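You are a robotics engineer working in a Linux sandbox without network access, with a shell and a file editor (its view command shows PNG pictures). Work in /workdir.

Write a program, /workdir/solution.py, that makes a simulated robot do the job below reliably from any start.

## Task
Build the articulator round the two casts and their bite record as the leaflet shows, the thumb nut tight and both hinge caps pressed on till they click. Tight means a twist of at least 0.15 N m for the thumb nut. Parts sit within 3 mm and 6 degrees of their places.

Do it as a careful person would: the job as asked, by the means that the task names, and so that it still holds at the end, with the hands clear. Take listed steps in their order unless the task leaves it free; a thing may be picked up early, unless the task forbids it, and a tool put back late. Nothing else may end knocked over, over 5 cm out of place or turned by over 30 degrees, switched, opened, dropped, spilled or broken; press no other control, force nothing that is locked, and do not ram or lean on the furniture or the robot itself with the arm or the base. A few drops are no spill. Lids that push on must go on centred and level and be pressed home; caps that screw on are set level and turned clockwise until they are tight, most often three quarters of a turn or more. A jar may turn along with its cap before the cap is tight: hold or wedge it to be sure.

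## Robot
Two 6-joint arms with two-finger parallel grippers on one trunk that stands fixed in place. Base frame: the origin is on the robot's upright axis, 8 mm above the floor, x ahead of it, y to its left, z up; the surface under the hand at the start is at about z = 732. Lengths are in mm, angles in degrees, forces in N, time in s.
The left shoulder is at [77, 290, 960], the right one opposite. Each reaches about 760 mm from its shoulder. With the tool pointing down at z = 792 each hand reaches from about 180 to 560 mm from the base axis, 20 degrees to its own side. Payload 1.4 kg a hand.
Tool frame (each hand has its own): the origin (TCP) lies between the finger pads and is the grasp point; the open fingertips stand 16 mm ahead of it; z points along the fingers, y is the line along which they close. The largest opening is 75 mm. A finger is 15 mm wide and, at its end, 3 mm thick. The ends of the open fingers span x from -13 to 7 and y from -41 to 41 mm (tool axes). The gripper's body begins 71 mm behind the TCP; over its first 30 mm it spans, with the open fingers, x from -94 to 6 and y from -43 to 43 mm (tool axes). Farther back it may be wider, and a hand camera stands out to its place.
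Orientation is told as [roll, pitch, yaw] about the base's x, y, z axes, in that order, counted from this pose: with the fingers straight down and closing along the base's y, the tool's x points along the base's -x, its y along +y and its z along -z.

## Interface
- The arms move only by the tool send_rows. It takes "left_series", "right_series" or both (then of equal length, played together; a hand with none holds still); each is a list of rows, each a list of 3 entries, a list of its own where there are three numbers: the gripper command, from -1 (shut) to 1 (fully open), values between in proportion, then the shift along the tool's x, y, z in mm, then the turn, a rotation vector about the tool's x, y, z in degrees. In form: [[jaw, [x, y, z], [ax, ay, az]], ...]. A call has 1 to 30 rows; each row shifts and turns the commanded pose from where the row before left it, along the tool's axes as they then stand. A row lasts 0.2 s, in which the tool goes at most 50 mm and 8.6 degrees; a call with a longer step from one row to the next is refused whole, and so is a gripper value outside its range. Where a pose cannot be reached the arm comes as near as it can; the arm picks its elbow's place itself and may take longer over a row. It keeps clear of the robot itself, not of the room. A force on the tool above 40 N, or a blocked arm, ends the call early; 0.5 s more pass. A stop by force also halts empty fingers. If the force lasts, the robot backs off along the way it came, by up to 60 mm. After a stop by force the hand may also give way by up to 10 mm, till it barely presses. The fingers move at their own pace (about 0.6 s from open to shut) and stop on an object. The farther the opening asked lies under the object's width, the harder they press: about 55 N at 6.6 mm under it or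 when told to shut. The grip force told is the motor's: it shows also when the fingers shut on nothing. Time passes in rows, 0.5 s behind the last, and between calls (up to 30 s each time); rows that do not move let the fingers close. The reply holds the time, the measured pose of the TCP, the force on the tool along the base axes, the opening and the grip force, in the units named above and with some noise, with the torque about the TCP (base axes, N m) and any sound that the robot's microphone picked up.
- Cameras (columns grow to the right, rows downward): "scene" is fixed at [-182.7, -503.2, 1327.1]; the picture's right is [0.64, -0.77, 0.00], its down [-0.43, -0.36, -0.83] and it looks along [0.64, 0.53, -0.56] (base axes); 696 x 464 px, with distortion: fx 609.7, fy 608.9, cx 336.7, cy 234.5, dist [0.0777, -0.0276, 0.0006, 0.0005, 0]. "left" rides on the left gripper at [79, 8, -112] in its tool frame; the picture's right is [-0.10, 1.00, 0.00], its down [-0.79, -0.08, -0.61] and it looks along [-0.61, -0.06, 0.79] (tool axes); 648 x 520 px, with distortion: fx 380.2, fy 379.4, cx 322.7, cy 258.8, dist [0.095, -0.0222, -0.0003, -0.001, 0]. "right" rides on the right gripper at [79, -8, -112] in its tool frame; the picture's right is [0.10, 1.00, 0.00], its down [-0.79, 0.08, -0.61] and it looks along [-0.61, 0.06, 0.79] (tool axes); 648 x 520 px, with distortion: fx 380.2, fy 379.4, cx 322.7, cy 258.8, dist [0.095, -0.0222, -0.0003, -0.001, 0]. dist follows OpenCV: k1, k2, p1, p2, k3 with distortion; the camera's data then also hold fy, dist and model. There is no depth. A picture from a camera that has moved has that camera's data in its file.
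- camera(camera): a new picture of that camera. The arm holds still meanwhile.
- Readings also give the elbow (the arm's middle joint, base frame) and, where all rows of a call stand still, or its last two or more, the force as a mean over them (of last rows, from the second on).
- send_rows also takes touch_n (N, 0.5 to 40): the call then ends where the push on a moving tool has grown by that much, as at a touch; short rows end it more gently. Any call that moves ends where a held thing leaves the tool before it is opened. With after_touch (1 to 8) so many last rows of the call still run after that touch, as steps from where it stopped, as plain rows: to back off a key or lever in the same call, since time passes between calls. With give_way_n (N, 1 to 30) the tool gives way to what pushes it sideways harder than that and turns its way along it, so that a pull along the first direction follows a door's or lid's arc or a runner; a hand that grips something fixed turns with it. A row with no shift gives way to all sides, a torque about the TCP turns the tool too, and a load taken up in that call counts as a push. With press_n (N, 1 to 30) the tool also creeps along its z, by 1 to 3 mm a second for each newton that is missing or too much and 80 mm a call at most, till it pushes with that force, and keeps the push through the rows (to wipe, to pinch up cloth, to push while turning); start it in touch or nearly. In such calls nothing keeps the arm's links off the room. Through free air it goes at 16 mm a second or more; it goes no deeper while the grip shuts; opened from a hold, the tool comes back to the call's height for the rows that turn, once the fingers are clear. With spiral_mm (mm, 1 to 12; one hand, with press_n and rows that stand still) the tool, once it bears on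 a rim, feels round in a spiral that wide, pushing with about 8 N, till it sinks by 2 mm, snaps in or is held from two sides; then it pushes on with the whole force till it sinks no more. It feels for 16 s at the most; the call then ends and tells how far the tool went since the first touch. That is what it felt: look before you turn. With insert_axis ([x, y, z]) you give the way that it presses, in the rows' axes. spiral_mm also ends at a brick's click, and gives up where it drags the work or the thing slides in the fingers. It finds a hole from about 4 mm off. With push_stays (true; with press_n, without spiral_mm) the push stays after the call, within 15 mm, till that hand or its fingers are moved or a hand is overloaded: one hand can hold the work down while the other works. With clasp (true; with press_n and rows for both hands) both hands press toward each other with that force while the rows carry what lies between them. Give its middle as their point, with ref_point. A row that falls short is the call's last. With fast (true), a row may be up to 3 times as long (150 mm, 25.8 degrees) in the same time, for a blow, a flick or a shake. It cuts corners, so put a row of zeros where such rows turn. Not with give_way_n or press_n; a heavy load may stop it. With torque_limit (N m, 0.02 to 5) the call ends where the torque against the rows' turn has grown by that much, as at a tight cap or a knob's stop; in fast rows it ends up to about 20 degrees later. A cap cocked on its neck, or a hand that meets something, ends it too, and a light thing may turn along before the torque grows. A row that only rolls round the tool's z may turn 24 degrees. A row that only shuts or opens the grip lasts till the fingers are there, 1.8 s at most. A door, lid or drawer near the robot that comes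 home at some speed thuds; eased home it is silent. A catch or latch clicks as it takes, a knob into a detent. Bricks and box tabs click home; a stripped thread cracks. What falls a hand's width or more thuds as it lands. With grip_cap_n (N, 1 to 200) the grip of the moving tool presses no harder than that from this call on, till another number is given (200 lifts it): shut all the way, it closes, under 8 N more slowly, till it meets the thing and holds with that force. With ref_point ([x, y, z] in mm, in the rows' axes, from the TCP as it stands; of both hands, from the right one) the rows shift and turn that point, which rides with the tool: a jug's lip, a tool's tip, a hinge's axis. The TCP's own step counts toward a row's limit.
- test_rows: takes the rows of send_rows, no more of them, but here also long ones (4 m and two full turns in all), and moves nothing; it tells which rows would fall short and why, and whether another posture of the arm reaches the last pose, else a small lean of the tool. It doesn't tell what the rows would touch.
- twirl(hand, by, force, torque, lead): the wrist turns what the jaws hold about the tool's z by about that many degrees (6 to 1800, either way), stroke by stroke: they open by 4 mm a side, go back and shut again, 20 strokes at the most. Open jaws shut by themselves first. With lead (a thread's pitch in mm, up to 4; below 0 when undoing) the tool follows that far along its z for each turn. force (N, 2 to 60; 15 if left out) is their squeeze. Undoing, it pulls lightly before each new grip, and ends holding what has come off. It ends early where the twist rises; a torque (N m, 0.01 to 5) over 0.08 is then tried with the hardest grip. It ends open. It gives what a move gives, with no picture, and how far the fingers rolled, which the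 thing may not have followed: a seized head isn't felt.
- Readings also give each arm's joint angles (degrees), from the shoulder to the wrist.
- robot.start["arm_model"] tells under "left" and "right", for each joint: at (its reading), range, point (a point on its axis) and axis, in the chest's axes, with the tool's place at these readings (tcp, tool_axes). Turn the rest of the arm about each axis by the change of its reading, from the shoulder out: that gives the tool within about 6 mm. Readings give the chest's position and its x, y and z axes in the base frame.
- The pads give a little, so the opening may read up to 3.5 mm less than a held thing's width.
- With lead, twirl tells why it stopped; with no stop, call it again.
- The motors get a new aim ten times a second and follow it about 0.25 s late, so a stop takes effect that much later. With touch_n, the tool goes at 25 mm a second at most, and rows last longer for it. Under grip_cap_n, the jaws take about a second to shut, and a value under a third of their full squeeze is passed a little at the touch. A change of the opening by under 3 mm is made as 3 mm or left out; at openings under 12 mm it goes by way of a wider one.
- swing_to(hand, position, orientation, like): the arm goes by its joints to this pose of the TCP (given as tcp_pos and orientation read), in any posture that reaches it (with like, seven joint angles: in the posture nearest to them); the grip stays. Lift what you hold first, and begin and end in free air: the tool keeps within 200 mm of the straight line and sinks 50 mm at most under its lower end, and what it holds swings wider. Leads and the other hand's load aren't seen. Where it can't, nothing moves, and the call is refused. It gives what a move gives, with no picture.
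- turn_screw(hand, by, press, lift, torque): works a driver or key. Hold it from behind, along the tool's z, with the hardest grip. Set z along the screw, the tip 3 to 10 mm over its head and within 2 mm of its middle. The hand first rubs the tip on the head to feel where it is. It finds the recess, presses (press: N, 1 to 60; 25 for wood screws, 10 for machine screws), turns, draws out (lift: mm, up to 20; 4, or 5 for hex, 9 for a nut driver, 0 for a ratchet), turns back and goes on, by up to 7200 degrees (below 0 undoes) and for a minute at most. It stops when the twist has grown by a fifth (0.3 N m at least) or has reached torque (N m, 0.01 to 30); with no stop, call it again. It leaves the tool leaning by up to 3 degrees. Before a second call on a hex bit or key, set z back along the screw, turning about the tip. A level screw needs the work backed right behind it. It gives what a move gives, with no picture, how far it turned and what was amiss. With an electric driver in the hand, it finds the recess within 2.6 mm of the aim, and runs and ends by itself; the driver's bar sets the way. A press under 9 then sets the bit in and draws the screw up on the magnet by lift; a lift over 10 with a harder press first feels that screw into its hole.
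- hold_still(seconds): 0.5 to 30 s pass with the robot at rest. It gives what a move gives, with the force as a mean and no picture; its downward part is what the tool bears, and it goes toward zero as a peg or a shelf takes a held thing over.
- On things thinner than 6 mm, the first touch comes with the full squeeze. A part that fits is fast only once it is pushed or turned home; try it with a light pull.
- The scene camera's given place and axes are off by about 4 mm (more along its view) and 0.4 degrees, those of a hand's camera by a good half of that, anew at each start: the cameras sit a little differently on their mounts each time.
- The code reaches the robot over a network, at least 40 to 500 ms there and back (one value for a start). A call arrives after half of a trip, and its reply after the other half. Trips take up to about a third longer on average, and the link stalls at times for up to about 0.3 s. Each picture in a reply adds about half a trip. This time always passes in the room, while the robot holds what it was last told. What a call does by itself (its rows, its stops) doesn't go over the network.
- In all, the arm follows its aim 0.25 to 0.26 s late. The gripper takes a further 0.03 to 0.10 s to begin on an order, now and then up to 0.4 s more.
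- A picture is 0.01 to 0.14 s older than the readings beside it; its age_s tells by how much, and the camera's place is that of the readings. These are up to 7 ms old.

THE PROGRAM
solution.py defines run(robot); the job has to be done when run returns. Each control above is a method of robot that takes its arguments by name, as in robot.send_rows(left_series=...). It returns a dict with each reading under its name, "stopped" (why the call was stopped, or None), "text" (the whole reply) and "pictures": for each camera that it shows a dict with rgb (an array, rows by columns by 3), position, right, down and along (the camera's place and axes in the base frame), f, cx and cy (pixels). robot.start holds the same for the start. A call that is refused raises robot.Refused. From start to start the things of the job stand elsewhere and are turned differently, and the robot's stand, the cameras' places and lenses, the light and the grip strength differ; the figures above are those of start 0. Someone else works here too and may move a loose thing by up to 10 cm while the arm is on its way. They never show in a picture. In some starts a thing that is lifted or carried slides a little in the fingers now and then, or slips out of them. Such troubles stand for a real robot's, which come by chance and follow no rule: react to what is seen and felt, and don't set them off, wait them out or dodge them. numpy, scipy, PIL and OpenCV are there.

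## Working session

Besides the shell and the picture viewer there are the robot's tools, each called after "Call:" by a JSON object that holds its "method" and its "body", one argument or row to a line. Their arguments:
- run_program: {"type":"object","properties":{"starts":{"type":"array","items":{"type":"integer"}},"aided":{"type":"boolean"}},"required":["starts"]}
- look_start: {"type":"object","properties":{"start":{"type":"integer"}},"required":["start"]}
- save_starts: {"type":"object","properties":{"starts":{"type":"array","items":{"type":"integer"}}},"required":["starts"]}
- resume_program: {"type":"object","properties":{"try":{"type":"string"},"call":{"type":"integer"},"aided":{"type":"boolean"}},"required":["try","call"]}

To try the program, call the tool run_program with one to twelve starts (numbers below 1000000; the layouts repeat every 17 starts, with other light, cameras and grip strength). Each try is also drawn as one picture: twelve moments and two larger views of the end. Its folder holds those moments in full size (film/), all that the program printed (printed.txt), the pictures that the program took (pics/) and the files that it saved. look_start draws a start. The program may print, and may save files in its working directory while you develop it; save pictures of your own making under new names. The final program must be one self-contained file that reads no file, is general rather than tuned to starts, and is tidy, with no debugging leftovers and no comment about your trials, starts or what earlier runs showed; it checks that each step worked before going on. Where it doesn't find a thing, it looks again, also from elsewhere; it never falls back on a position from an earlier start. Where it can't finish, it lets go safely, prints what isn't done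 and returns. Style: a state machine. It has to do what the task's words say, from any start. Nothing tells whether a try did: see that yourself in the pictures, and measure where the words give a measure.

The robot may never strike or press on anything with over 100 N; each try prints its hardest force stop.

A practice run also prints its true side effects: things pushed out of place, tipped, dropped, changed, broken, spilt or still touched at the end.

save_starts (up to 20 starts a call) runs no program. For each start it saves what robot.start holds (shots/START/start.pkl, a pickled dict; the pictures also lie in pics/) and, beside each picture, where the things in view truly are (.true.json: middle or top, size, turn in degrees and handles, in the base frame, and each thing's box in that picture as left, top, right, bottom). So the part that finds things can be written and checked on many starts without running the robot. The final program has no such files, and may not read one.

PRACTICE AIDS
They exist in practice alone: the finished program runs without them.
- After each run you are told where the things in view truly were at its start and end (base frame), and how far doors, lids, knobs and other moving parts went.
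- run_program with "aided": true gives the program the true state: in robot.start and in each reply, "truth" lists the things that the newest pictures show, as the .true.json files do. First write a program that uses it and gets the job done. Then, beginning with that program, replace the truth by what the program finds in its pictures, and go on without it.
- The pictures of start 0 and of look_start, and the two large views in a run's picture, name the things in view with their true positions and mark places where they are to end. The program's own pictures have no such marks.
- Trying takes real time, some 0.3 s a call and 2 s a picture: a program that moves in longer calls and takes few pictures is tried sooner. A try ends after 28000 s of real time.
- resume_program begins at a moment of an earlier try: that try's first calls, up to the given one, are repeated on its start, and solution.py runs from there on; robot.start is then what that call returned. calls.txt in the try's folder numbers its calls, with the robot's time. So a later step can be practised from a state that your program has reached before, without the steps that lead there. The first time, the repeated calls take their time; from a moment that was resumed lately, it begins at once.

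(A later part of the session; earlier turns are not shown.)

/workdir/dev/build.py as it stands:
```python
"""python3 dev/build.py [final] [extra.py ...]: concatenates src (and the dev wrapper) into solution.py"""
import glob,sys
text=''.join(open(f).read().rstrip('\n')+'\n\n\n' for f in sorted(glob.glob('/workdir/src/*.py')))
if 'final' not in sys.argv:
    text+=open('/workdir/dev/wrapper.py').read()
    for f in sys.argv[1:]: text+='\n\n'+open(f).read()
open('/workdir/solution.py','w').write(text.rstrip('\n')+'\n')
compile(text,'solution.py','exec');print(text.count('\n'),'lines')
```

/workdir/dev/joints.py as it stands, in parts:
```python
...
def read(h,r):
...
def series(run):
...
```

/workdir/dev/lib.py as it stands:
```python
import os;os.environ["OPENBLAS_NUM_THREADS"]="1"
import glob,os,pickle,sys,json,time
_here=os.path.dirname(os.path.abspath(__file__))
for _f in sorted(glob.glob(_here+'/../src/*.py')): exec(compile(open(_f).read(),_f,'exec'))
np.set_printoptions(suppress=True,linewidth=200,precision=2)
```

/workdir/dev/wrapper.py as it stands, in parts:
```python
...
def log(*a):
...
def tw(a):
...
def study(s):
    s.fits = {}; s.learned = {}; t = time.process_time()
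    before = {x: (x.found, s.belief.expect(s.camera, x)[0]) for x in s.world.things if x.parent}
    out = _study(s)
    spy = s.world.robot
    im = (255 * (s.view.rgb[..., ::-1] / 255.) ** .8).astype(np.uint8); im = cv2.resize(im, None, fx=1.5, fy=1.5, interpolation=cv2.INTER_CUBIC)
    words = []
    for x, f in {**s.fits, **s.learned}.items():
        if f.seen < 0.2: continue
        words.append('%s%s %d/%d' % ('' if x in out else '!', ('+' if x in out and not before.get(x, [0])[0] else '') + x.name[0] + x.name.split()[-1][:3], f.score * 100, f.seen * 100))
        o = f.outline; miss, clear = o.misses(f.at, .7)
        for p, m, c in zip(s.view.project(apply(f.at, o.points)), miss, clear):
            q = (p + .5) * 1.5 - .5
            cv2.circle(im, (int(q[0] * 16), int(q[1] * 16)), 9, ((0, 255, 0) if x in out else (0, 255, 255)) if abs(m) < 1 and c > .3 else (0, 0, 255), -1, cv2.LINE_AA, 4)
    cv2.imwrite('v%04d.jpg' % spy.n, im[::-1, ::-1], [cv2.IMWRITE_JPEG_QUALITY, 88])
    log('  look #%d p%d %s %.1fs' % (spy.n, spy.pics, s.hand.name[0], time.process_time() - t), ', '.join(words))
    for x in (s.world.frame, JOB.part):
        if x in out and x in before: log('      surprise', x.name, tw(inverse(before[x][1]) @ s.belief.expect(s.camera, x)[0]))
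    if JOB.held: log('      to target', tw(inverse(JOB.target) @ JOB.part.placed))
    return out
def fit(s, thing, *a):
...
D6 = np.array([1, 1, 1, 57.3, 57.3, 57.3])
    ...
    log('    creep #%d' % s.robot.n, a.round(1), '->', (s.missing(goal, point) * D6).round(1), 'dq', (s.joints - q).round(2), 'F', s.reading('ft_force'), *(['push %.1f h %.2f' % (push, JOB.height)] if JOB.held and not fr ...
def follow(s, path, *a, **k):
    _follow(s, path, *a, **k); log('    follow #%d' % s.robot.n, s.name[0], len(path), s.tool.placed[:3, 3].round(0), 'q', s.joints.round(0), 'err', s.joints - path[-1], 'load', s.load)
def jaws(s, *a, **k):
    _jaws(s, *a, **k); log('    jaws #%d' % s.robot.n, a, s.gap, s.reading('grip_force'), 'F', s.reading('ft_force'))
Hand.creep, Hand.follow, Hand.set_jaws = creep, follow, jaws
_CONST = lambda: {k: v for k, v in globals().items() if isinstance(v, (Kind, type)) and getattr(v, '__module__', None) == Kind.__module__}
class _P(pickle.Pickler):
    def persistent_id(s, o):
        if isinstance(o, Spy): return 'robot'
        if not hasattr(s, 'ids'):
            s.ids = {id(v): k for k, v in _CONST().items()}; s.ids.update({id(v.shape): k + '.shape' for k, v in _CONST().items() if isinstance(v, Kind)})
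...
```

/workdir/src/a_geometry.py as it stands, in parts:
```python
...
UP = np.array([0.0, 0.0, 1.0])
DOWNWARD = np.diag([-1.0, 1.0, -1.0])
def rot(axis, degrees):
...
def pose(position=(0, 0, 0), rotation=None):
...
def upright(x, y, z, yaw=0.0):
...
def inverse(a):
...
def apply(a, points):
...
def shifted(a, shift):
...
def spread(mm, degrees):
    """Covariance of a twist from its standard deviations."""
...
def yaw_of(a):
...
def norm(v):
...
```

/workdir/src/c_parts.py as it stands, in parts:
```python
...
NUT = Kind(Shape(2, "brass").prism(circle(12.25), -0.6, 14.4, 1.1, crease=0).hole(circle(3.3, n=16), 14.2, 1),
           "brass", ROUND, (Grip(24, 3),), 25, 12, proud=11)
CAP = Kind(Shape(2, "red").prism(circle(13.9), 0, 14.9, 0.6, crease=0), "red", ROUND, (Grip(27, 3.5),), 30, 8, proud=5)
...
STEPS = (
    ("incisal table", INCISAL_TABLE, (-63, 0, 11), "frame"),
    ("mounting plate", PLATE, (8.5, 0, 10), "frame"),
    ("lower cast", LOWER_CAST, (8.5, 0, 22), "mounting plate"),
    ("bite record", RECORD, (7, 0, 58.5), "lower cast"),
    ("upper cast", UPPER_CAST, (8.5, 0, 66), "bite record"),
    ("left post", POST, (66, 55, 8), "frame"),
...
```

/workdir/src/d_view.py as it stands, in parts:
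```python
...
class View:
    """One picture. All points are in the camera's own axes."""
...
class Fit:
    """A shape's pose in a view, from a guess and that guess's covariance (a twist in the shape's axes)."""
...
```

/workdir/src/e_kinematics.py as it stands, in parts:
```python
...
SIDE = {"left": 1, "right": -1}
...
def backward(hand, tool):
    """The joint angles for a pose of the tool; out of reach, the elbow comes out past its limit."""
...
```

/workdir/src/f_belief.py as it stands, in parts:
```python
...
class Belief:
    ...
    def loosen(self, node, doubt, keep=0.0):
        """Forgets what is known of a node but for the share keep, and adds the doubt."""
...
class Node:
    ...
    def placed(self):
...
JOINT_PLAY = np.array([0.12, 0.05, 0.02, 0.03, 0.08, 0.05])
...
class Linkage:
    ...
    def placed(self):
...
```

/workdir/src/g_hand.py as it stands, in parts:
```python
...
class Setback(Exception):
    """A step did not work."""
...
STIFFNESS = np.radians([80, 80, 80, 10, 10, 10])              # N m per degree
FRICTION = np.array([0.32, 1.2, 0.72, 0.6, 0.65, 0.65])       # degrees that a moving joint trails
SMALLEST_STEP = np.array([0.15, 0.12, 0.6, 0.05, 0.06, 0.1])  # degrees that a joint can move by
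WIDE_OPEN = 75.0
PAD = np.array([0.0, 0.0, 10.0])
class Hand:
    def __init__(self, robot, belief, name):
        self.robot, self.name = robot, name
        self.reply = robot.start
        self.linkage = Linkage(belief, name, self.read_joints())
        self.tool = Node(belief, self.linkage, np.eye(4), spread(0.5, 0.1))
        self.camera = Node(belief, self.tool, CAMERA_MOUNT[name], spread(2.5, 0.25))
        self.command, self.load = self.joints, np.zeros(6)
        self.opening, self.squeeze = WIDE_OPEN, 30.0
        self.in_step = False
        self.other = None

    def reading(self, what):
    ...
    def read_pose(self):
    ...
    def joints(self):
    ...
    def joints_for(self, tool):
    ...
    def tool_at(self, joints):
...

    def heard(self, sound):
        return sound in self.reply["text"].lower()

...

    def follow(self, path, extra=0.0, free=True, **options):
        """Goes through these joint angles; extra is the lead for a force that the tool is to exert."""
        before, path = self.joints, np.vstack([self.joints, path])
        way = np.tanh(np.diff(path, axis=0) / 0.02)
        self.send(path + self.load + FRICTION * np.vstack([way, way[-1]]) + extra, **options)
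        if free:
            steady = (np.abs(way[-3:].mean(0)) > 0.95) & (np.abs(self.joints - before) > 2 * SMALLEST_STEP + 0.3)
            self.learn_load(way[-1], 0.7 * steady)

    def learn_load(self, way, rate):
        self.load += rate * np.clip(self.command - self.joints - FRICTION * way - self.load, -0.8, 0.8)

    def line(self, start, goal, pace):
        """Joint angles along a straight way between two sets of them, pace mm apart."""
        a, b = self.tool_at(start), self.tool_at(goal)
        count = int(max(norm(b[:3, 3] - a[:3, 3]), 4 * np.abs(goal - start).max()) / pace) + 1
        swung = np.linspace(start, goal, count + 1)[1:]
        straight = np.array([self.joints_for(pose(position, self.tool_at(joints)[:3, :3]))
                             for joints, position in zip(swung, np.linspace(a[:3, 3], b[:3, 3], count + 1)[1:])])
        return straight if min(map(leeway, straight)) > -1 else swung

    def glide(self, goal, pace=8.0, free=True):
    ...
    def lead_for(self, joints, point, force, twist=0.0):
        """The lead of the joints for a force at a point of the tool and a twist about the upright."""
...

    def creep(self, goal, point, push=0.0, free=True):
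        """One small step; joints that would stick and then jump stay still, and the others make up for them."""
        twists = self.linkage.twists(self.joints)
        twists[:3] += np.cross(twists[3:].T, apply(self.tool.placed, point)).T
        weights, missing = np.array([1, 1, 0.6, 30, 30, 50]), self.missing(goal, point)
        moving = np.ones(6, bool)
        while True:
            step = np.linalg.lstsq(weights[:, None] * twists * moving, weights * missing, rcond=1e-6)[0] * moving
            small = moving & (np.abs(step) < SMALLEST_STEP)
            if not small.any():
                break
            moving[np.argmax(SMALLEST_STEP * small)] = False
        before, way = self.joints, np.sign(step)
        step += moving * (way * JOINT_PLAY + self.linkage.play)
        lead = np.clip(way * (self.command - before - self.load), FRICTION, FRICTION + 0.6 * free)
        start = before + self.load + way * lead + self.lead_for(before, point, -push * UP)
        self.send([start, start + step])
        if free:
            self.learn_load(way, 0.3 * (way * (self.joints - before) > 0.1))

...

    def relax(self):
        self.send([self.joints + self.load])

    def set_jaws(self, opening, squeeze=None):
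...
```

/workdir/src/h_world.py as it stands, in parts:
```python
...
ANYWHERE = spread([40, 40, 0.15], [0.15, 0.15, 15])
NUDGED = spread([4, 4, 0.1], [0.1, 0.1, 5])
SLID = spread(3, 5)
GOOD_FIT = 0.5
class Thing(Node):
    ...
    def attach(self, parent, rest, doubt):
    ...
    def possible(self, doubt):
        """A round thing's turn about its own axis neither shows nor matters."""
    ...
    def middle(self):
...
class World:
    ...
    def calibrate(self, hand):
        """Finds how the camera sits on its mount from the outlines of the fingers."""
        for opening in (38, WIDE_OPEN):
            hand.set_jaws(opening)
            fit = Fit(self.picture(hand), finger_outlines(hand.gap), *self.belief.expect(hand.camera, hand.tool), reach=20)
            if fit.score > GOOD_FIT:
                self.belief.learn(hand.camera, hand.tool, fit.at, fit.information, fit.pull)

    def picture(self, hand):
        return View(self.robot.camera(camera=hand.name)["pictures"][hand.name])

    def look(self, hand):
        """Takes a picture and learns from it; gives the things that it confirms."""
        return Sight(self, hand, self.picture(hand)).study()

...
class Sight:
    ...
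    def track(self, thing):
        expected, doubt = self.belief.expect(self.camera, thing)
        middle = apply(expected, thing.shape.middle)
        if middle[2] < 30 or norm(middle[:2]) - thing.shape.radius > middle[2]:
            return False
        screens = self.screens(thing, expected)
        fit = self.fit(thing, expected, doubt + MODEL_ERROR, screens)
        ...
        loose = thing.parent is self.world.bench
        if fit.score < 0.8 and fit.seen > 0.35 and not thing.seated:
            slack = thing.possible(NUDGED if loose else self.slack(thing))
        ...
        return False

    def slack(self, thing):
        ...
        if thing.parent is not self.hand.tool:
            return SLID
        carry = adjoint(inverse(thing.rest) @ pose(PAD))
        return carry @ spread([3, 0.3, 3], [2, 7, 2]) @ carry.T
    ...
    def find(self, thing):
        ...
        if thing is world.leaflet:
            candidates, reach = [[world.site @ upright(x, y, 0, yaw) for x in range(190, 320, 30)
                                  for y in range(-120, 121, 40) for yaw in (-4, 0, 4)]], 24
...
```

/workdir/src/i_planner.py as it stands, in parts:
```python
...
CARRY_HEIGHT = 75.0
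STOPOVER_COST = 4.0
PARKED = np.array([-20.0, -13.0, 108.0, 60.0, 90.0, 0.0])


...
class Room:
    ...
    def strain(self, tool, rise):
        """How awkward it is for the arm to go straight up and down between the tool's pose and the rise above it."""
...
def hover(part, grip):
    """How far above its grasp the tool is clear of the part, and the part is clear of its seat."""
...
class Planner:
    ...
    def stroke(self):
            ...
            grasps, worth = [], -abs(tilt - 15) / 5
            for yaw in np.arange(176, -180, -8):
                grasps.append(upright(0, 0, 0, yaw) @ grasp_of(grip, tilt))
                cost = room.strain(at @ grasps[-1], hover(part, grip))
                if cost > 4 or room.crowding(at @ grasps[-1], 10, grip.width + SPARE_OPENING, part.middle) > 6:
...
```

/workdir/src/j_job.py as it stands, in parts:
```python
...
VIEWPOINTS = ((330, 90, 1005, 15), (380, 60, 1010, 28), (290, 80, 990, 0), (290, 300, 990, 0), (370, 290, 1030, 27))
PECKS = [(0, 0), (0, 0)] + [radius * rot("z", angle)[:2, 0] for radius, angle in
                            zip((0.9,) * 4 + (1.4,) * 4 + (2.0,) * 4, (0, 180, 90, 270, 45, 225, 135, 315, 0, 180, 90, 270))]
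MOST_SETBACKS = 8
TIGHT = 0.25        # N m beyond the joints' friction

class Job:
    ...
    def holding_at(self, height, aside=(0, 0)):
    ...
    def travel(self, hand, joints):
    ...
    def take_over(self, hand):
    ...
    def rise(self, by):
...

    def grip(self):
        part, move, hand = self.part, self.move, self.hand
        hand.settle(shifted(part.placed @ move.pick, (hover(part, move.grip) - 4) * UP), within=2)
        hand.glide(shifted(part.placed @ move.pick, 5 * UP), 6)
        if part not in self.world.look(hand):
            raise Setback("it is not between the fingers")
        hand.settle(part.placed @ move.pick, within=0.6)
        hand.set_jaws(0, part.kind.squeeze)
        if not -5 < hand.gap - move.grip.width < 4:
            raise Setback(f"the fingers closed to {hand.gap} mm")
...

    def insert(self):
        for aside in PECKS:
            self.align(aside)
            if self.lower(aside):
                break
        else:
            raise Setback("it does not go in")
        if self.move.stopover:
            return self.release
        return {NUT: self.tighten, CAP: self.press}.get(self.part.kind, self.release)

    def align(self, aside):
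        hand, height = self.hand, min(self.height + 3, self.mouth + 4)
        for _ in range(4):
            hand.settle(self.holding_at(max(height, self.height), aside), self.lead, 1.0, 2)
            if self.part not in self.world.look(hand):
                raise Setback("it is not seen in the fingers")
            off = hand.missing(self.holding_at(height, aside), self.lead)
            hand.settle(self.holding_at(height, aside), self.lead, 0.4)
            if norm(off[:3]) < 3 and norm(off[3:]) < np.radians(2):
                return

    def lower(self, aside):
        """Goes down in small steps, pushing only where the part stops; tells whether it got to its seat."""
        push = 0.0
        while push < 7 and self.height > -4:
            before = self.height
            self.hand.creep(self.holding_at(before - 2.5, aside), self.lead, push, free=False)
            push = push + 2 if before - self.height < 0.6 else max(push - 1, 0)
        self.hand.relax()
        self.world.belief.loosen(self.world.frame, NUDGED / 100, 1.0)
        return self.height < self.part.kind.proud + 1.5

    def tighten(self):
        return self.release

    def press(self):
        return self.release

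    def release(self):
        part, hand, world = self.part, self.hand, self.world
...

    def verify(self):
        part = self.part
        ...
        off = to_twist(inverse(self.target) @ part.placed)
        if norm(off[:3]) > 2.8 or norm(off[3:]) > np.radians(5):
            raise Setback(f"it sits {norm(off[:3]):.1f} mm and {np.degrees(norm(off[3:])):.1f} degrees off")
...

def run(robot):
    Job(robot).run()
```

View /tmp/m.png

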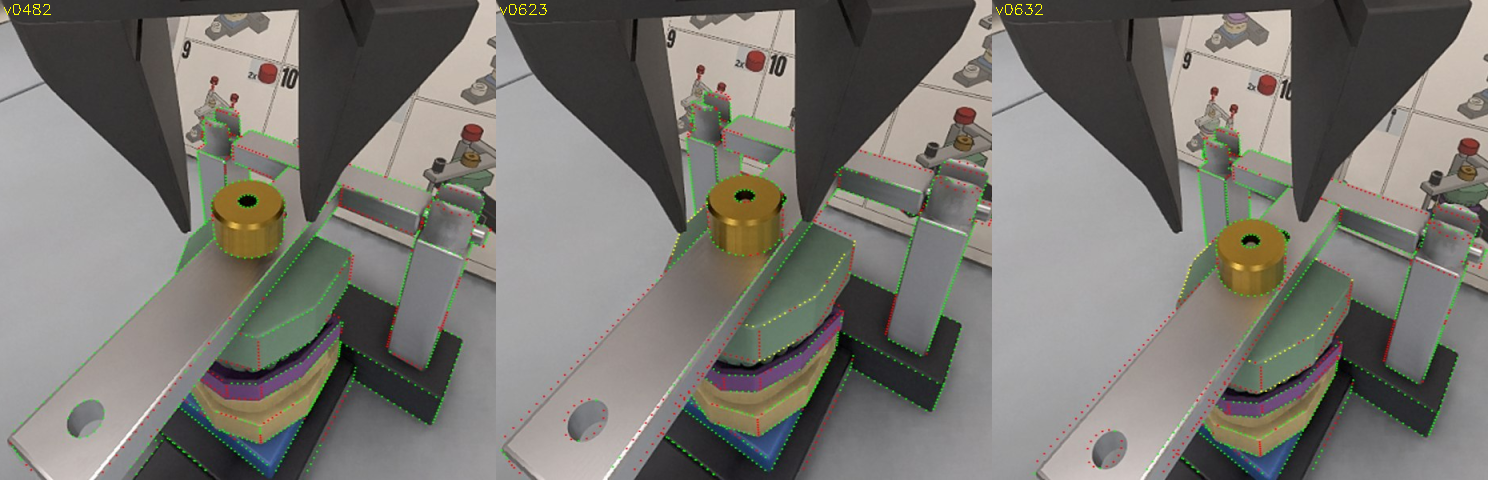

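```bash
cd /workdir && cat > /tmp/t.py <<'EOF'
import sys;sys.path.insert(0,'/workdir/dev')
from joints import *
for run in ('012_start1','013_start1','013_start3'):
  S=series(run);k=0
  for p,a,b in zip(S,S[1:],S[2:]):
    if np.abs(a['cs'][-1]-a['cs'][0]).max()>.5 and (b['h']!=a['h'] or np.abs(b['cs']-b['cs'][0]).max()<1e-3) and abs(a['r'][a['h']+'_grip_force']-b['r'][a['h']+'_grip_force'])<3:
        k+=1
        if k<13: print(a['n'],len(a['cs'])-1,'%.1f'%(a['r']['clock']-p['r']['clock']-.2*(len(a['cs'])-1)),'last',a['cs'][-1]-a['cs'][-2],'lag',a['cs'][-1]-a['q1'],'after',read(a['h'],b['r'])[0]-a['q1'])
  print()
EOF
python3 /tmp/t.py
```

```text
8 15 1.5 last [-3.7  -0.12 -0.48 -1.18  0.07 -2.22] lag [ 0.11 -0.54 -1.21 -1.06  0.82 -0.73] after [-0.08 -0.02 -0.5  -0.18  0.28 -0.51]
23 6 1.1 last [-4.7  -0.5   0.83 -0.29 -0.42  0.4 ] lag [-0.48 -1.07  0.77 -0.63 -1.07  0.45] after [-0.02 -0.   -0.02  0.   -0.17  0.08]
34 7 1.2 last [-4.07 -0.07  0.56  0.03 -0.08 -1.49] lag [-0.61 -0.65  0.66  0.66 -0.5  -0.99] after [-0.02 -0.    0.    0.    0.01 -0.15]
79 7 0.6 last [ 0.   -0.41 -0.42  0.83 -0.    0.  ] lag [ 0.19 -2.06 -0.08  0.12 -0.1   0.24] after [ 0.02 -0.02  0.01  0.32  0.09  0.01]
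128 7 0.6 last [ 0.   -0.36 -0.49  0.85  0.    0.  ] lag [ 0.06 -1.32 -1.63  1.34 -0.02  0.23] after [ 0.04  0.08 -0.79  0.86  0.02 -0.02]
133 3 0.7 last [-0.    1.04  0.97 -2.01 -0.   -0.  ] lag [ 0.34  0.95  0.42 -0.46 -0.12 -0.25] after [-0.03  0.01 -0.01 -0.01 -0.04 -0.01]
185 9 0.6 last [ 0.   -0.28 -0.69  0.97  0.    0.  ] lag [-0.16 -2.13 -0.52  0.62  0.13  0.39] after [ 0.   -0.06  0.01  0.11 -0.    0.  ]
221 7 0.6 last [ 0.   -0.17 -0.82  0.99 -0.    0.  ] lag [-0.17 -1.5  -1.44  1.23  0.21  0.1 ] after [ 0.01 -0.06 -0.03  0.17  0.02  0.01]
267 19 1.3 last [-4.67 -1.49 -0.03  0.42 -0.21  1.82] lag [-0.22 -1.09 -0.27  0.71 -0.27  1.05] after [-0.05  0.    0.03  0.09 -0.09  0.59]
313 10 0.5 last [ 0.    0.19 -1.74  1.54  0.    0.  ] lag [-0.2   1.38 -1.9   1.36  0.51 -0.02] after [-0.01  0.    0.    0.4  -0.01 -0.02]
368 5 0.6 last [-0.09  1.5  -2.1  -1.14 -0.03 -0.08] lag [-0.02  0.51 -0.58 -1.23 -0.37 -0.54] after [ 0.01  0.02 -0.03 -0.02 -0.    0.01]
426 20 1.1 last [-4.96  0.39 -1.98  2.45 -2.28 -2.88] lag [ 0.2   0.42 -0.87  1.41 -0.72 -0.67] after [-0.03  0.05  0.    0.6  -0.7  -0.73]

5 2 0.6 last [ 0.31  0.01  0.24 -0.02 -0.23 -0.08] lag [ 0.34  0.91  0.99 -0.55 -0.64 -0.49] after [0. 0. 0. 0. 0. 0.]
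7 2 0.6 last [ 0.33 -0.86  0.72 -0.91  0.44  0.24] lag [ 0.45 -1.85  1.24 -1.    0.62  0.42] after [-0.03  0.02 -0.02 -0.2  -0.01 -0.01]
9 2 0.6 last [-0.35 -0.37  0.41  0.12 -0.65 -0.37] lag [-0.16 -1.52  1.02  0.35 -0.71 -0.35] after [-0.01 -0.01  0.02  0.01 -0.05 -0.01]
11 2 0.5 last [ 0.02 -0.86  0.76 -0.47  0.3   0.9 ] lag [ 0.18 -1.94  1.34 -0.88  0.64  0.79] after [-0.02 -0.27  0.4  -0.3  -0.01  0.19]
13 2 0.6 last [ 0.64 -0.03  0.04 -0.02 -0.3  -0.05] lag [ 0.46 -1.26  0.69 -0.48 -0.67 -0.4 ] after [ 0.02  0.01 -0.01 -0.01 -0.06  0.01]
15 2 0.6 last [-0.34 -0.66  0.05  0.64  0.46  0.16] lag [-0.33 -1.45  0.22  0.97  0.6   0.44] after [-0.03 -0.03 -0.01  0.31  0.05  0.08]
17 2 0.6 last [-0.46  0.21 -0.69 -0.62 -0.06 -0.35] lag [-0.11  0.71  0.02 -1.01 -0.52 -0.57] after [-0.01 -0.01  0.01 -0.02  0.02 -0.05]
19 2 0.6 last [ 0.76 -0.71  1.06  0.11 -0.06  0.02] lag [ 0.5  -1.8   1.23  0.19 -0.54  0.59] after [ 0.03 -0.02  0.05  0.   -0.08  0.02]
21 2 0.6 last [-0.3  -0.06  0.37 -0.19 -0.15 -0.04] lag [-0.32 -1.24  1.06 -0.67 -0.85 -0.58] after [0. 0. 0. 0. 0. 0.]
23 2 0.6 last [ 0.05 -0.81  0.55 -0.03  0.48 -0.27] lag [ 0.21 -1.9   1.07 -0.52  0.79 -0.39] after [ 0.   -0.02  0.    0.01  0.05 -0.1 ]
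25 2 0.6 last [-0.03 -0.74  0.13 -0.06  0.08  0.18] lag [-0.15 -1.63  0.63 -0.54  0.48  0.72] after [ 0.   -0.03  0.02 -0.01  0.    0.  ]
27 2 0.6 last [ 0.12  0.21  0.08  0.29 -0.84  0.28] lag [ 0.18  1.36 -0.1   0.72 -0.87  0.69] after [-0.   -0.    0.01 -0.01 -0.08  0.04]

5 2 1.0 last [ 0.03  0.23 -0.77  0.77 -0.   -0.16] lag [ 0.19  1.2  -0.86  0.54 -0.42 -0.56] after [ 0.    0.09 -0.15  0.23  0.02 -0.  ]
7 2 0.7 last [ 0.18 -0.62  0.4  -1.19  0.64  0.19] lag [ 0.3  -1.72  0.37 -0.78  0.73  0.35] after [ 0.09  0.02 -0.03 -0.14  0.15 -0.  ]
9 2 0.7 last [-0.62 -0.16 -0.57  0.39 -0.72 -0.45] lag [-0.29 -1.31 -0.65  0.47 -0.59 -0.71] after [-0.02 -0.03  0.02 -0.05 -0.09 -0.32]
11 2 0.6 last [-0.06 -0.57  0.43 -0.19  0.52  0.81] lag [-0.41 -1.58  0.37 -0.31  0.69  0.72] after [-0.02  0.01  0.    0.01  0.14  0.24]
13 2 0.7 last [ 0.69  0.09 -0.58  0.29 -0.43 -0.2 ] lag [ 0.11  1.16 -1.18  0.68 -0.59 -0.63] after [ 0.02 -0.    0.    0.    0.   -0.04]
15 2 0.7 last [-0.69 -0.62 -0.41  0.61  0.48  0.01] lag [-0.23 -1.69 -0.47  0.26  0.76  0.59] after [-0.07 -0.03 -0.07  0.21 -0.01 -0.03]
17 2 0.6 last [-0.32 -0.11  0.24 -1.35  0.12 -0.11] lag [-0.22 -1.3   0.85 -0.89  0.69 -0.53] after [ 0.   -0.01  0.01 -0.08  0.02  0.  ]
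19 2 0.6 last [ 0.64 -0.33  0.46  0.27 -0.14  0.  ] lag [ 0.4  -1.58  0.84  0.45 -0.44  0.38] after [ 0.22 -0.01  0.3  -0.02 -0.01  0.01]
21 2 0.8 last [-0.59  0.22 -0.38  0.18 -0.1  -0.24] lag [-0.35  1.3  -1.22  0.77 -0.64 -0.6 ] after [ 0.01 -0.01  0.01  0.01 -0.    0.  ]
23 2 0.7 last [ 0.02 -0.62 -0.35  0.25  0.72 -0.3 ] lag [ 0.04 -1.69 -0.61  0.35  0.63 -0.73] after [ 0.01  0.02 -0.03  0.06  0.1  -0.04]
25 2 0.7 last [-0.21 -0.52 -0.17 -0.36 -0.17 -0.2 ] lag [-0.26 -1.71 -0.79 -0.41 -0.61 -0.54] after [ 0.01  0.   -0.04 -0.01  0.01 -0.05]
27 2 0.7 last [-0.01  0.09  0.15  0.42 -0.66  0.36] lag [-0.23  1.15  0.68  0.63 -0.58  0.51] after [-0.01 -0.02  0.01 -0.   -0.09  0.09]
```

```bash
cd /workdir && ls runs/012_start1/pics | head -12; cat runs/012_start1/pics/$(ls runs/012_start1/pics | grep -v true | grep json | sed -n 5p); python3 dev/mont.py /tmp/m.png 3 0.55 runs/012_start1/v00{14,16,22,25,27,33}.jpg
```

```text
000_left.json
000_left.png
000_right.json
000_right.png
000_scene.json
000_scene.png
005_left.json
005_left.png
007_left.json
007_left.png
012_right.json
012_right.png
{"position": [200.9, 361.9, 1085.0], "right": [-0.2584, 0.965, 0.0462], "down": [0.4663, 0.0827, 0.8807], "along": [0.8461, 0.2492, -0.4713], "f": 380.2, "cx": 322.7, "cy": 258.8, "fy": 379.4, "dist": [0.095, -0.0222, -0.0003, -0.001, 0], "model": "radial", "age_s": 0.103}
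```

View /tmp/m.png

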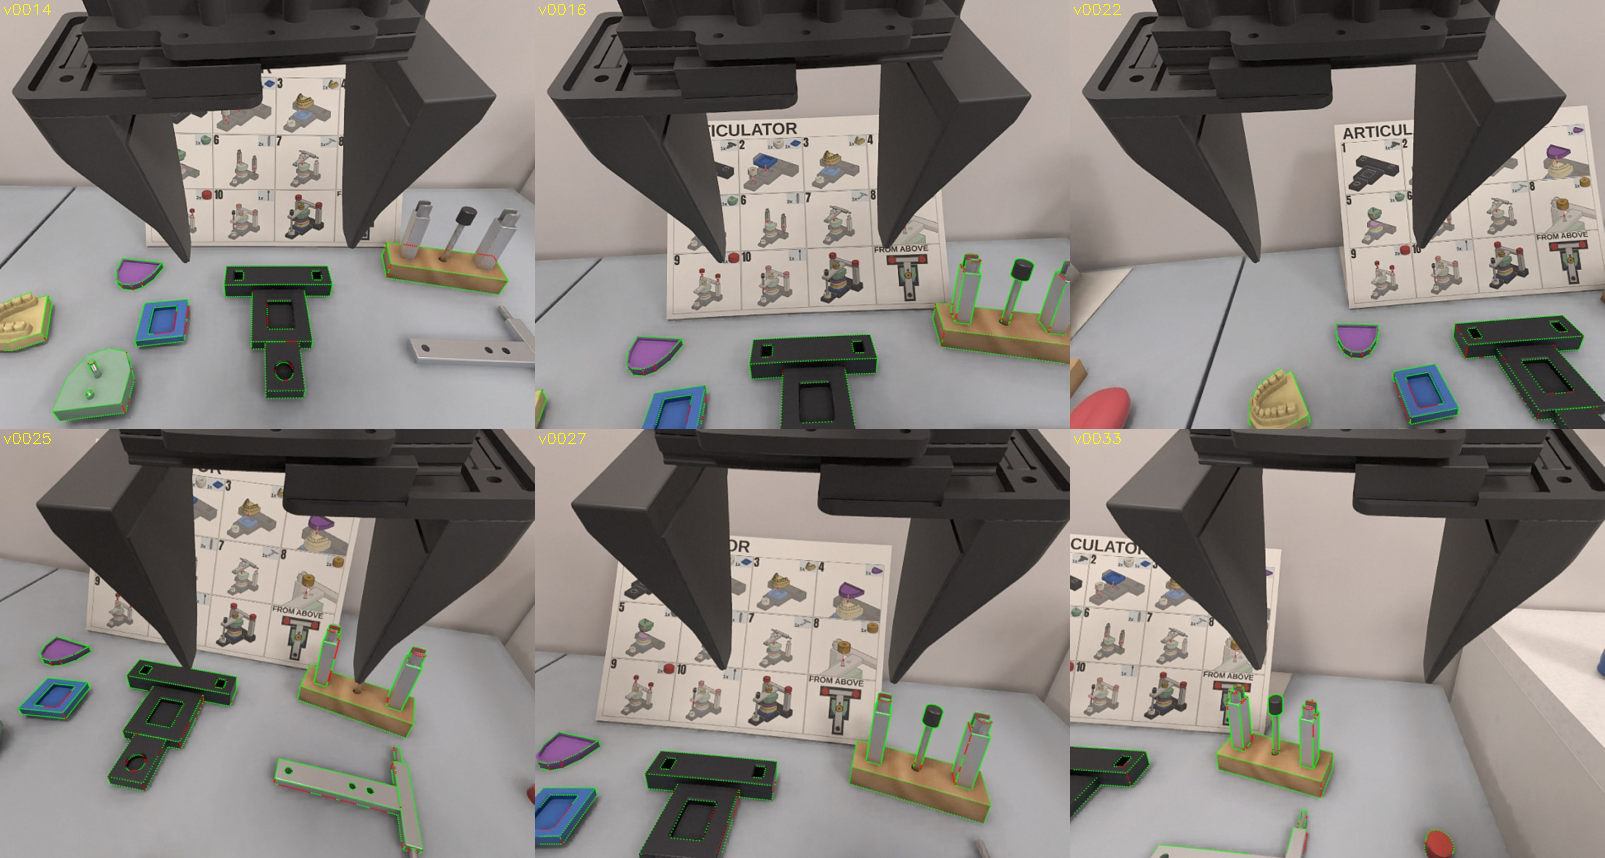

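```bash
cd /workdir && cat > dev/ed.py <<'EOF'
def sub(p,a,b):
    p='/workdir/'+(p if '/' in p else 'src/'+p);s=open(p).read();assert s.count(a)==1,(p,a,s.count(a));open(p,'w').write(s.replace(a,b))
def between(p,a,b,new):
    """replaces from a up to (not including) b; b None = end of file"""
    p='/workdir/'+(p if '/' in p else 'src/'+p);s=open(p).read();assert s.count(a)==1,(p,a,s.count(a));i=s.index(a);j=s.index(b,i+1) if b else len(s)
    open(p,'w').write(s[:i]+new+s[j:])
EOF
cd dev && python3 - <<'EOF'
from ed import *
between('g_hand.py','FRICTION = ','WIDE_OPEN','''FRICTION = np.array([0.3, 1.35, 0.72, 0.62, 0.6, 0.6])        # degrees that a moving joint trails
SMALLEST_STEP = np.array([0.25, 0.17, 0.6, 0.14, 0.15, 0.5])  # degrees; smaller steps are lost in stick and slip
''')
sub('g_hand.py','''        self.command, self.load = self.joints, np.zeros(6)
''','''        self.told_mount = inverse(self.read_pose()) @ View(robot.start["pictures"][name]).told
        self.command, self.load, self.friction = self.joints, np.zeros(6), FRICTION
''')
sub('g_hand.py','''    def heard(self, sound):''','''    def picture(self):
        view = View(self.robot.camera(camera=self.name)["pictures"][self.name])
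        self.linkage.follow(backward(self.name, view.told @ inverse(self.told_mount)))
        return view

    def heard(self, sound):''')
between('g_hand.py','    def follow(','    def line(','''    def follow(self, path, extra=0.0, free=True, **options):
        """Goes through these joint angles and comes to rest; extra is the lead for a force to be exerted."""
        before, path = self.joints, np.vstack([self.joints, path, *[path[-1]] * 3])
        way = np.tanh(np.diff(path[:-3], axis=0) / 0.02)
        lead = self.friction * np.vstack([0.8 * way[0], way, way[-1], way[-1], 0.4 * way[-1]])
        self.send(path + self.load + lead + extra, **options)
        if free:
            steady = np.abs(way[-3:].mean(0)) > 0.95
            short = np.clip(path[-1] - self.joints, -1, 1) * steady * np.where(np.abs(path[-1] - before) > 1.5, 1, 0.6)
            self.load = self.load + 0.55 * short
            self.friction = np.clip(self.friction + 0.15 * short * way[-1], 0.7 * FRICTION, 1.6 * FRICTION)

''')
between('g_hand.py','    def creep(','    def relax(','''    def step_to(self, goal, point, slack=1.0):
        """The joints' step to a goal near by; where the elbow or the trunk joint would jump, the wrist makes up for it."""
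        twists = self.linkage.twists(self.joints)
        twists[:3] += np.cross(twists[3:].T, apply(self.tool.placed, point)).T
        weights, missing, moving = np.array([1, 1, 0.6, 30, 30, 50]), self.missing(goal, point), np.ones(6, bool)
        for joint in (2, 0, 0):
            step = np.linalg.lstsq(weights[:, None] * twists * moving, weights * missing, rcond=1e-6)[0]
            moving[joint] = abs(step[joint]) > SMALLEST_STEP[joint]
        moving &= np.abs(step) > SMALLEST_STEP * [1, slack, 1, slack, slack, slack]
        return moving * (step + np.sign(step) * JOINT_PLAY + self.linkage.play)

    def creep(self, goal, point, push=0.0, free=True):
        path = np.linspace(self.joints, self.joints + self.step_to(goal, point), 3)[1:]
        self.follow(path, self.lead_for(self.joints, point, -push * UP), free)

    def settle(self, goal, point=PAD, slack=1.0):
        for _ in range(6):
            step = self.step_to(goal, point, slack)
            if not step.any():
                return
            if np.abs(step).max() > 3:
                self.glide(goal)
            else:
                self.creep(goal, point)

''')
sub('g_hand.py','''        self.send([self.joints + self.load])''','''        self.send(np.linspace(self.command, self.joints + self.load, 3)[1:])''')
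between('h_world.py','    def picture(','    def look(','')
sub('h_world.py','Fit(self.picture(hand)','Fit(hand.picture()')
sub('h_world.py','hand, self.picture(hand)).study()','''hand, hand.picture()).study()

    def jostle(self):
        """The frame and all that is on it may have shifted under a touch."""
        self.belief.loosen(self.frame, NUDGED / 200, 1.0)
        for part in self.parts:
            if part.parent is self.frame:
                self.belief.loosen(part, part.possible(PLAY / 9), 1.0)''')
sub('h_world.py','SLID = spread(3, 5)','PLAY = spread([1.5, 1.5, 0.5], [0.8, 0.8, 2])\nSLID = spread(3, 5)')
sub('h_world.py','''        if fit.score < 0.8 and fit.seen > 0.35 and not thing.seated:''','''        if fit.score < 0.8 and fit.seen > 0.35:''')
sub('h_world.py','''            return SLID
''','''            return PLAY if thing.seated else SLID
''')
sub('h_world.py','''            candidates, reach = [[world.site @ upright(x, y, 0, yaw) for''','''            site = inverse(world.bench.placed) @ world.site
            candidates, reach = [[site @ upright(x, y, 0, yaw) for''')
sub('c_parts.py','(-63, 0, 11)','(-63, 0, 10.3)');sub('c_parts.py','(8.5, 0, 10)','(8.8, 0, 10)');sub('c_parts.py','(8.5, 0, 66)','(8.5, 0, 65.5)')
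sub('c_parts.py','25, 12, proud=11','25, 12, proud=7')
sub('i_planner.py','cost = room.strain(at @ grasps[-1], hover(part, grip))','cost = room.strain(at @ grasps[-1], 3)')

between('j_job.py','    def grip(self):','        if not -5 <','''    def grip(self):
        part, move, hand = self.part, self.move, self.hand
        hand.settle(shifted(part.placed @ move.pick, (hover(part, move.grip) - 2) * UP), slack=4)
        hand.glide(shifted(part.placed @ move.pick, 5 * UP), 6)
        if part not in self.world.look(hand):
            raise Setback("it is not between the fingers")
        hand.settle(part.placed @ move.pick, slack=1.2)
        hand.set_jaws(0, part.kind.squeeze)
''')
between('j_job.py','    def insert(self):','    def verify(self):','''    def insert(self):
        gate = self.mouth
        for aside in PECKS:
            self.align(gate, aside)
            if self.lower(gate, aside):
                return self.press if self.part.kind is CAP and not self.move.stopover else self.release
            gate = min(self.height, self.mouth)
        raise Setback("it does not go in")

    def align(self, gate, aside):
        """Poises the part so that a dip of the shoulder alone takes it through the height gate."""
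        def poised():
            return hand.tool_at(hand.joints_for(self.holding_at(gate, aside)) - DIP)

        hand = self.hand
        for _ in range(3):
            if self.part not in self.world.look(hand):
                raise Setback("it is not seen in the fingers")
            off = hand.missing(poised(), self.lead)
            hand.settle(poised(), self.lead, 1 if norm(off[:3]) < 6 else 3)
            if norm(off[:3]) < 6 and norm(off[3:]) < np.radians(2):
                return

    def lower(self, gate, aside):
        """Goes down in small steps, pushing only where the part stops; tells whether it got to its seat."""
        push, goal = 0.0, gate - 1
        while push < 6 and self.height > -4:
            before = self.height
            self.hand.creep(self.holding_at(goal, aside), self.lead, push, free=False)
            push = push + 2.5 if before - self.height < 1 else 0
            goal = self.height - np.clip(self.height + 1, 2.5, 5)
        self.hand.relax()
        self.world.jostle()
        return self.height < self.part.kind.proud + 1.6

    def press(self):
        hand = self.hand
        hand.set_jaws(0, 50)
        for force in range(8, 37, 4):
            lead = hand.lead_for(hand.joints, self.lead, -force * UP)
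            hand.send(np.linspace(hand.command, hand.joints + hand.load + lead, 4)[1:])
            if hand.heard("click"):
                self.part.fastened = True
                break
        hand.relax()
        return self.release

    def release(self):
        part, hand, world = self.part, self.hand, self.world
        parent = self.move.stopover[0] if self.move.stopover else world.frame
        part.attach(parent, inverse(parent.placed) @ part.placed, spread([0.6, 0.6, 1.0], 1.2))
        hand.set_jaws(self.move.opening)
        self.rise(hover(part, self.move.grip))
        return self.tighten if part.kind is NUT and not self.move.stopover else self.verify

    def tighten(self):
        nut, world = self.part, self.world
        hand, grasps = Planner(world, nut).stroke()
        self.take_over(hand)
        hand.set_jaws(self.move.opening)
        self.travel(hand, hand.joints_for(pose(nut.placed[:3, 3] + 24 * UP) @ grasps[len(grasps) // 2]))
        world.look(hand)
        hand.glide(pose(nut.placed[:3, 3] + 4 * UP) @ grasps[len(grasps) // 2])
        for _ in range(int(MOST_TURNS * 360 / STROKE_STEP / len(grasps))):
            back = [hand.joints_for(pose(nut.placed[:3, 3] + 2 * UP) @ grasp) for grasp in grasps]
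            hand.follow(back[np.argmin(norm(back - hand.joints))::-1])
            world.jostle()
            world.belief.loosen(nut, spread([0, 0, 0.6], 0), 1.0)
            if nut not in world.look(hand):
                raise Setback("it is not on the stud")
            hand.settle(pose(nut.placed[:3, 3] + 1.5 * UP) @ grasps[0], slack=2)
            hand.set_jaws(0, 12)
            if self.stroke(grasps) or self.height < 0.3:
                nut.fastened = self.twist()
            hand.relax()
            hand.set_jaws(self.move.opening)
            if nut.fastened:
                self.rise(24)
                return self.verify
        raise Setback("it does not get tight")

    def stroke(self, grasps):
        """Turns the nut in a light grip, drawing the stud toward its place; tells whether the nut began to bind."""
        hand, start = self.hand, self.part.placed[:3, 3] + 1.5 * UP
        pull = np.clip(3 * (apply(self.world.frame.placed, self.part.seat[:3, 3]) - start), -5, 5) * [1, 1, 0] - 0.5 * UP
        shares = np.minimum(np.linspace(0, 3, len(grasps)), 1)
        path = [hand.joints_for(pose(start + share * pull) @ grasp) for share, grasp in zip(shares, grasps)]
        try:
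            hand.follow(path[1:], free=False, torque_limit=0.12)
        except Setback as stop:
            if "torque" not in str(stop):
                raise
            return True
        return False

    def twist(self):
        """Twists the nut in a firm grip; tells whether it stands against the full twist."""
        hand, stood = self.hand, 0
        hand.set_jaws(0, 45)
        for _ in range(30):
            before, lead = hand.tool.placed, hand.lead_for(hand.joints, PAD, 0 * UP, -TIGHT)
            lead += hand.friction * np.tanh(lead / 0.3) * [0, 0, 0, 1, 1, 1]
            hand.send([hand.joints + hand.load + lead] * 3)
            stood = stood + 1 if yaw_of(hand.tool.placed @ inverse(before)) > -0.25 else 0
            if stood == 2:
                return True
        return False

''')
sub('j_job.py','MOST_SETBACKS = 8\n','DIP = np.array([0, 0.45, 0, 0, 0, 0])\nMOST_SETBACKS = 8\nMOST_TURNS = 12\n')
sub('i_planner.py','np.arange(176, -180, -8)','np.arange(176, -180, -STROKE_STEP)')
sub('i_planner.py','STOPOVER_COST = 4.0\n','STOPOVER_COST = 4.0\nSTROKE_STEP = 8.0\n')
between('j_job.py','        if norm(off[:3]) > 2.8','def run(robot)','''        if norm(off[:3]) > 4 or norm(off[3:]) > np.radians(6):
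            raise Setback(f"it sits {norm(off[:3]):.1f} mm and {np.degrees(norm(off[3:])):.1f} degrees off")
        part.seated = not self.move.stopover
        return self.choose

    def recover(self):
        part, hand = self.part, self.hand
        if self.held:
            if hand.gap > 6 and part in self.world.look(hand):
                return self.finish
            part.attach(self.world.bench, inverse(self.world.bench.placed) @ part.placed, ANYWHERE)
            part.found = False
        hand.set_jaws(max(hand.gap + 10, 40))
        self.rise(30)
        return self.search if part and not part.found else self.finish

    def search(self):
        world, part = self.world, self.part
        for hand in sorted(world.hands, key=lambda hand: -SIDE[hand.name] * part.middle[1]):
            self.take_over(hand)
            hand.set_jaws(WIDE_OPEN)
            for x, y, z, tilt in VIEWPOINTS:
                self.travel(hand, hand.joints_for(pose((x, SIDE[hand.name] * y, z), rot("y", -tilt) @ DOWNWARD)))
                if part in world.look(hand):
                    return self.choose
        return self.finish

    def finish(self):
        return None


''')
between('dev/wrapper.py','def follow(s, path','def jaws','''def follow(s, path, *a, **k):
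    _follow(s, path, *a, **k)
    if len(path) > 2: log('    follow #%d' % s.robot.n, s.name[0], len(path), s.tool.placed[:3, 3].round(0), 'q', s.joints.round(0), 'err', s.joints - path[-1], 'load', s.load, 'fr', s.friction)
_send = Hand.send
def send(s, c, **k):
    import sys
    who = sys._getframe(1).f_code.co_name; a = s.tool.placed; _send(s, c, **k)
    if who in ('twist', 'press'): log('    %s #%d' % (who, s.robot.n), 'moved', -s.missing(a, PAD) * D6, 'lag', s.command - s.joints - s.load, 'F', s.reading('ft_force'), 'T', s.reading('torque'), 'h %.2f' % JOB.height, s.gap)
Hand.send = send
''')
sub('dev/wrapper.py',"    if JOB.held: log('      to target'","    if JOB.part and JOB.part.kind is NUT and not JOB.held and JOB.part.parent is s.world.frame: log('      NUT', *[tw(inverse(s.world.frame.placed @ x.seat) @ x.placed).round(1) for x in (JOB.part, s.world.named['arm'])])\n    if JOB.held: log('      to target'")
EOF
cd .. && python3 dev/build.py
```

```text
1904 lines
```

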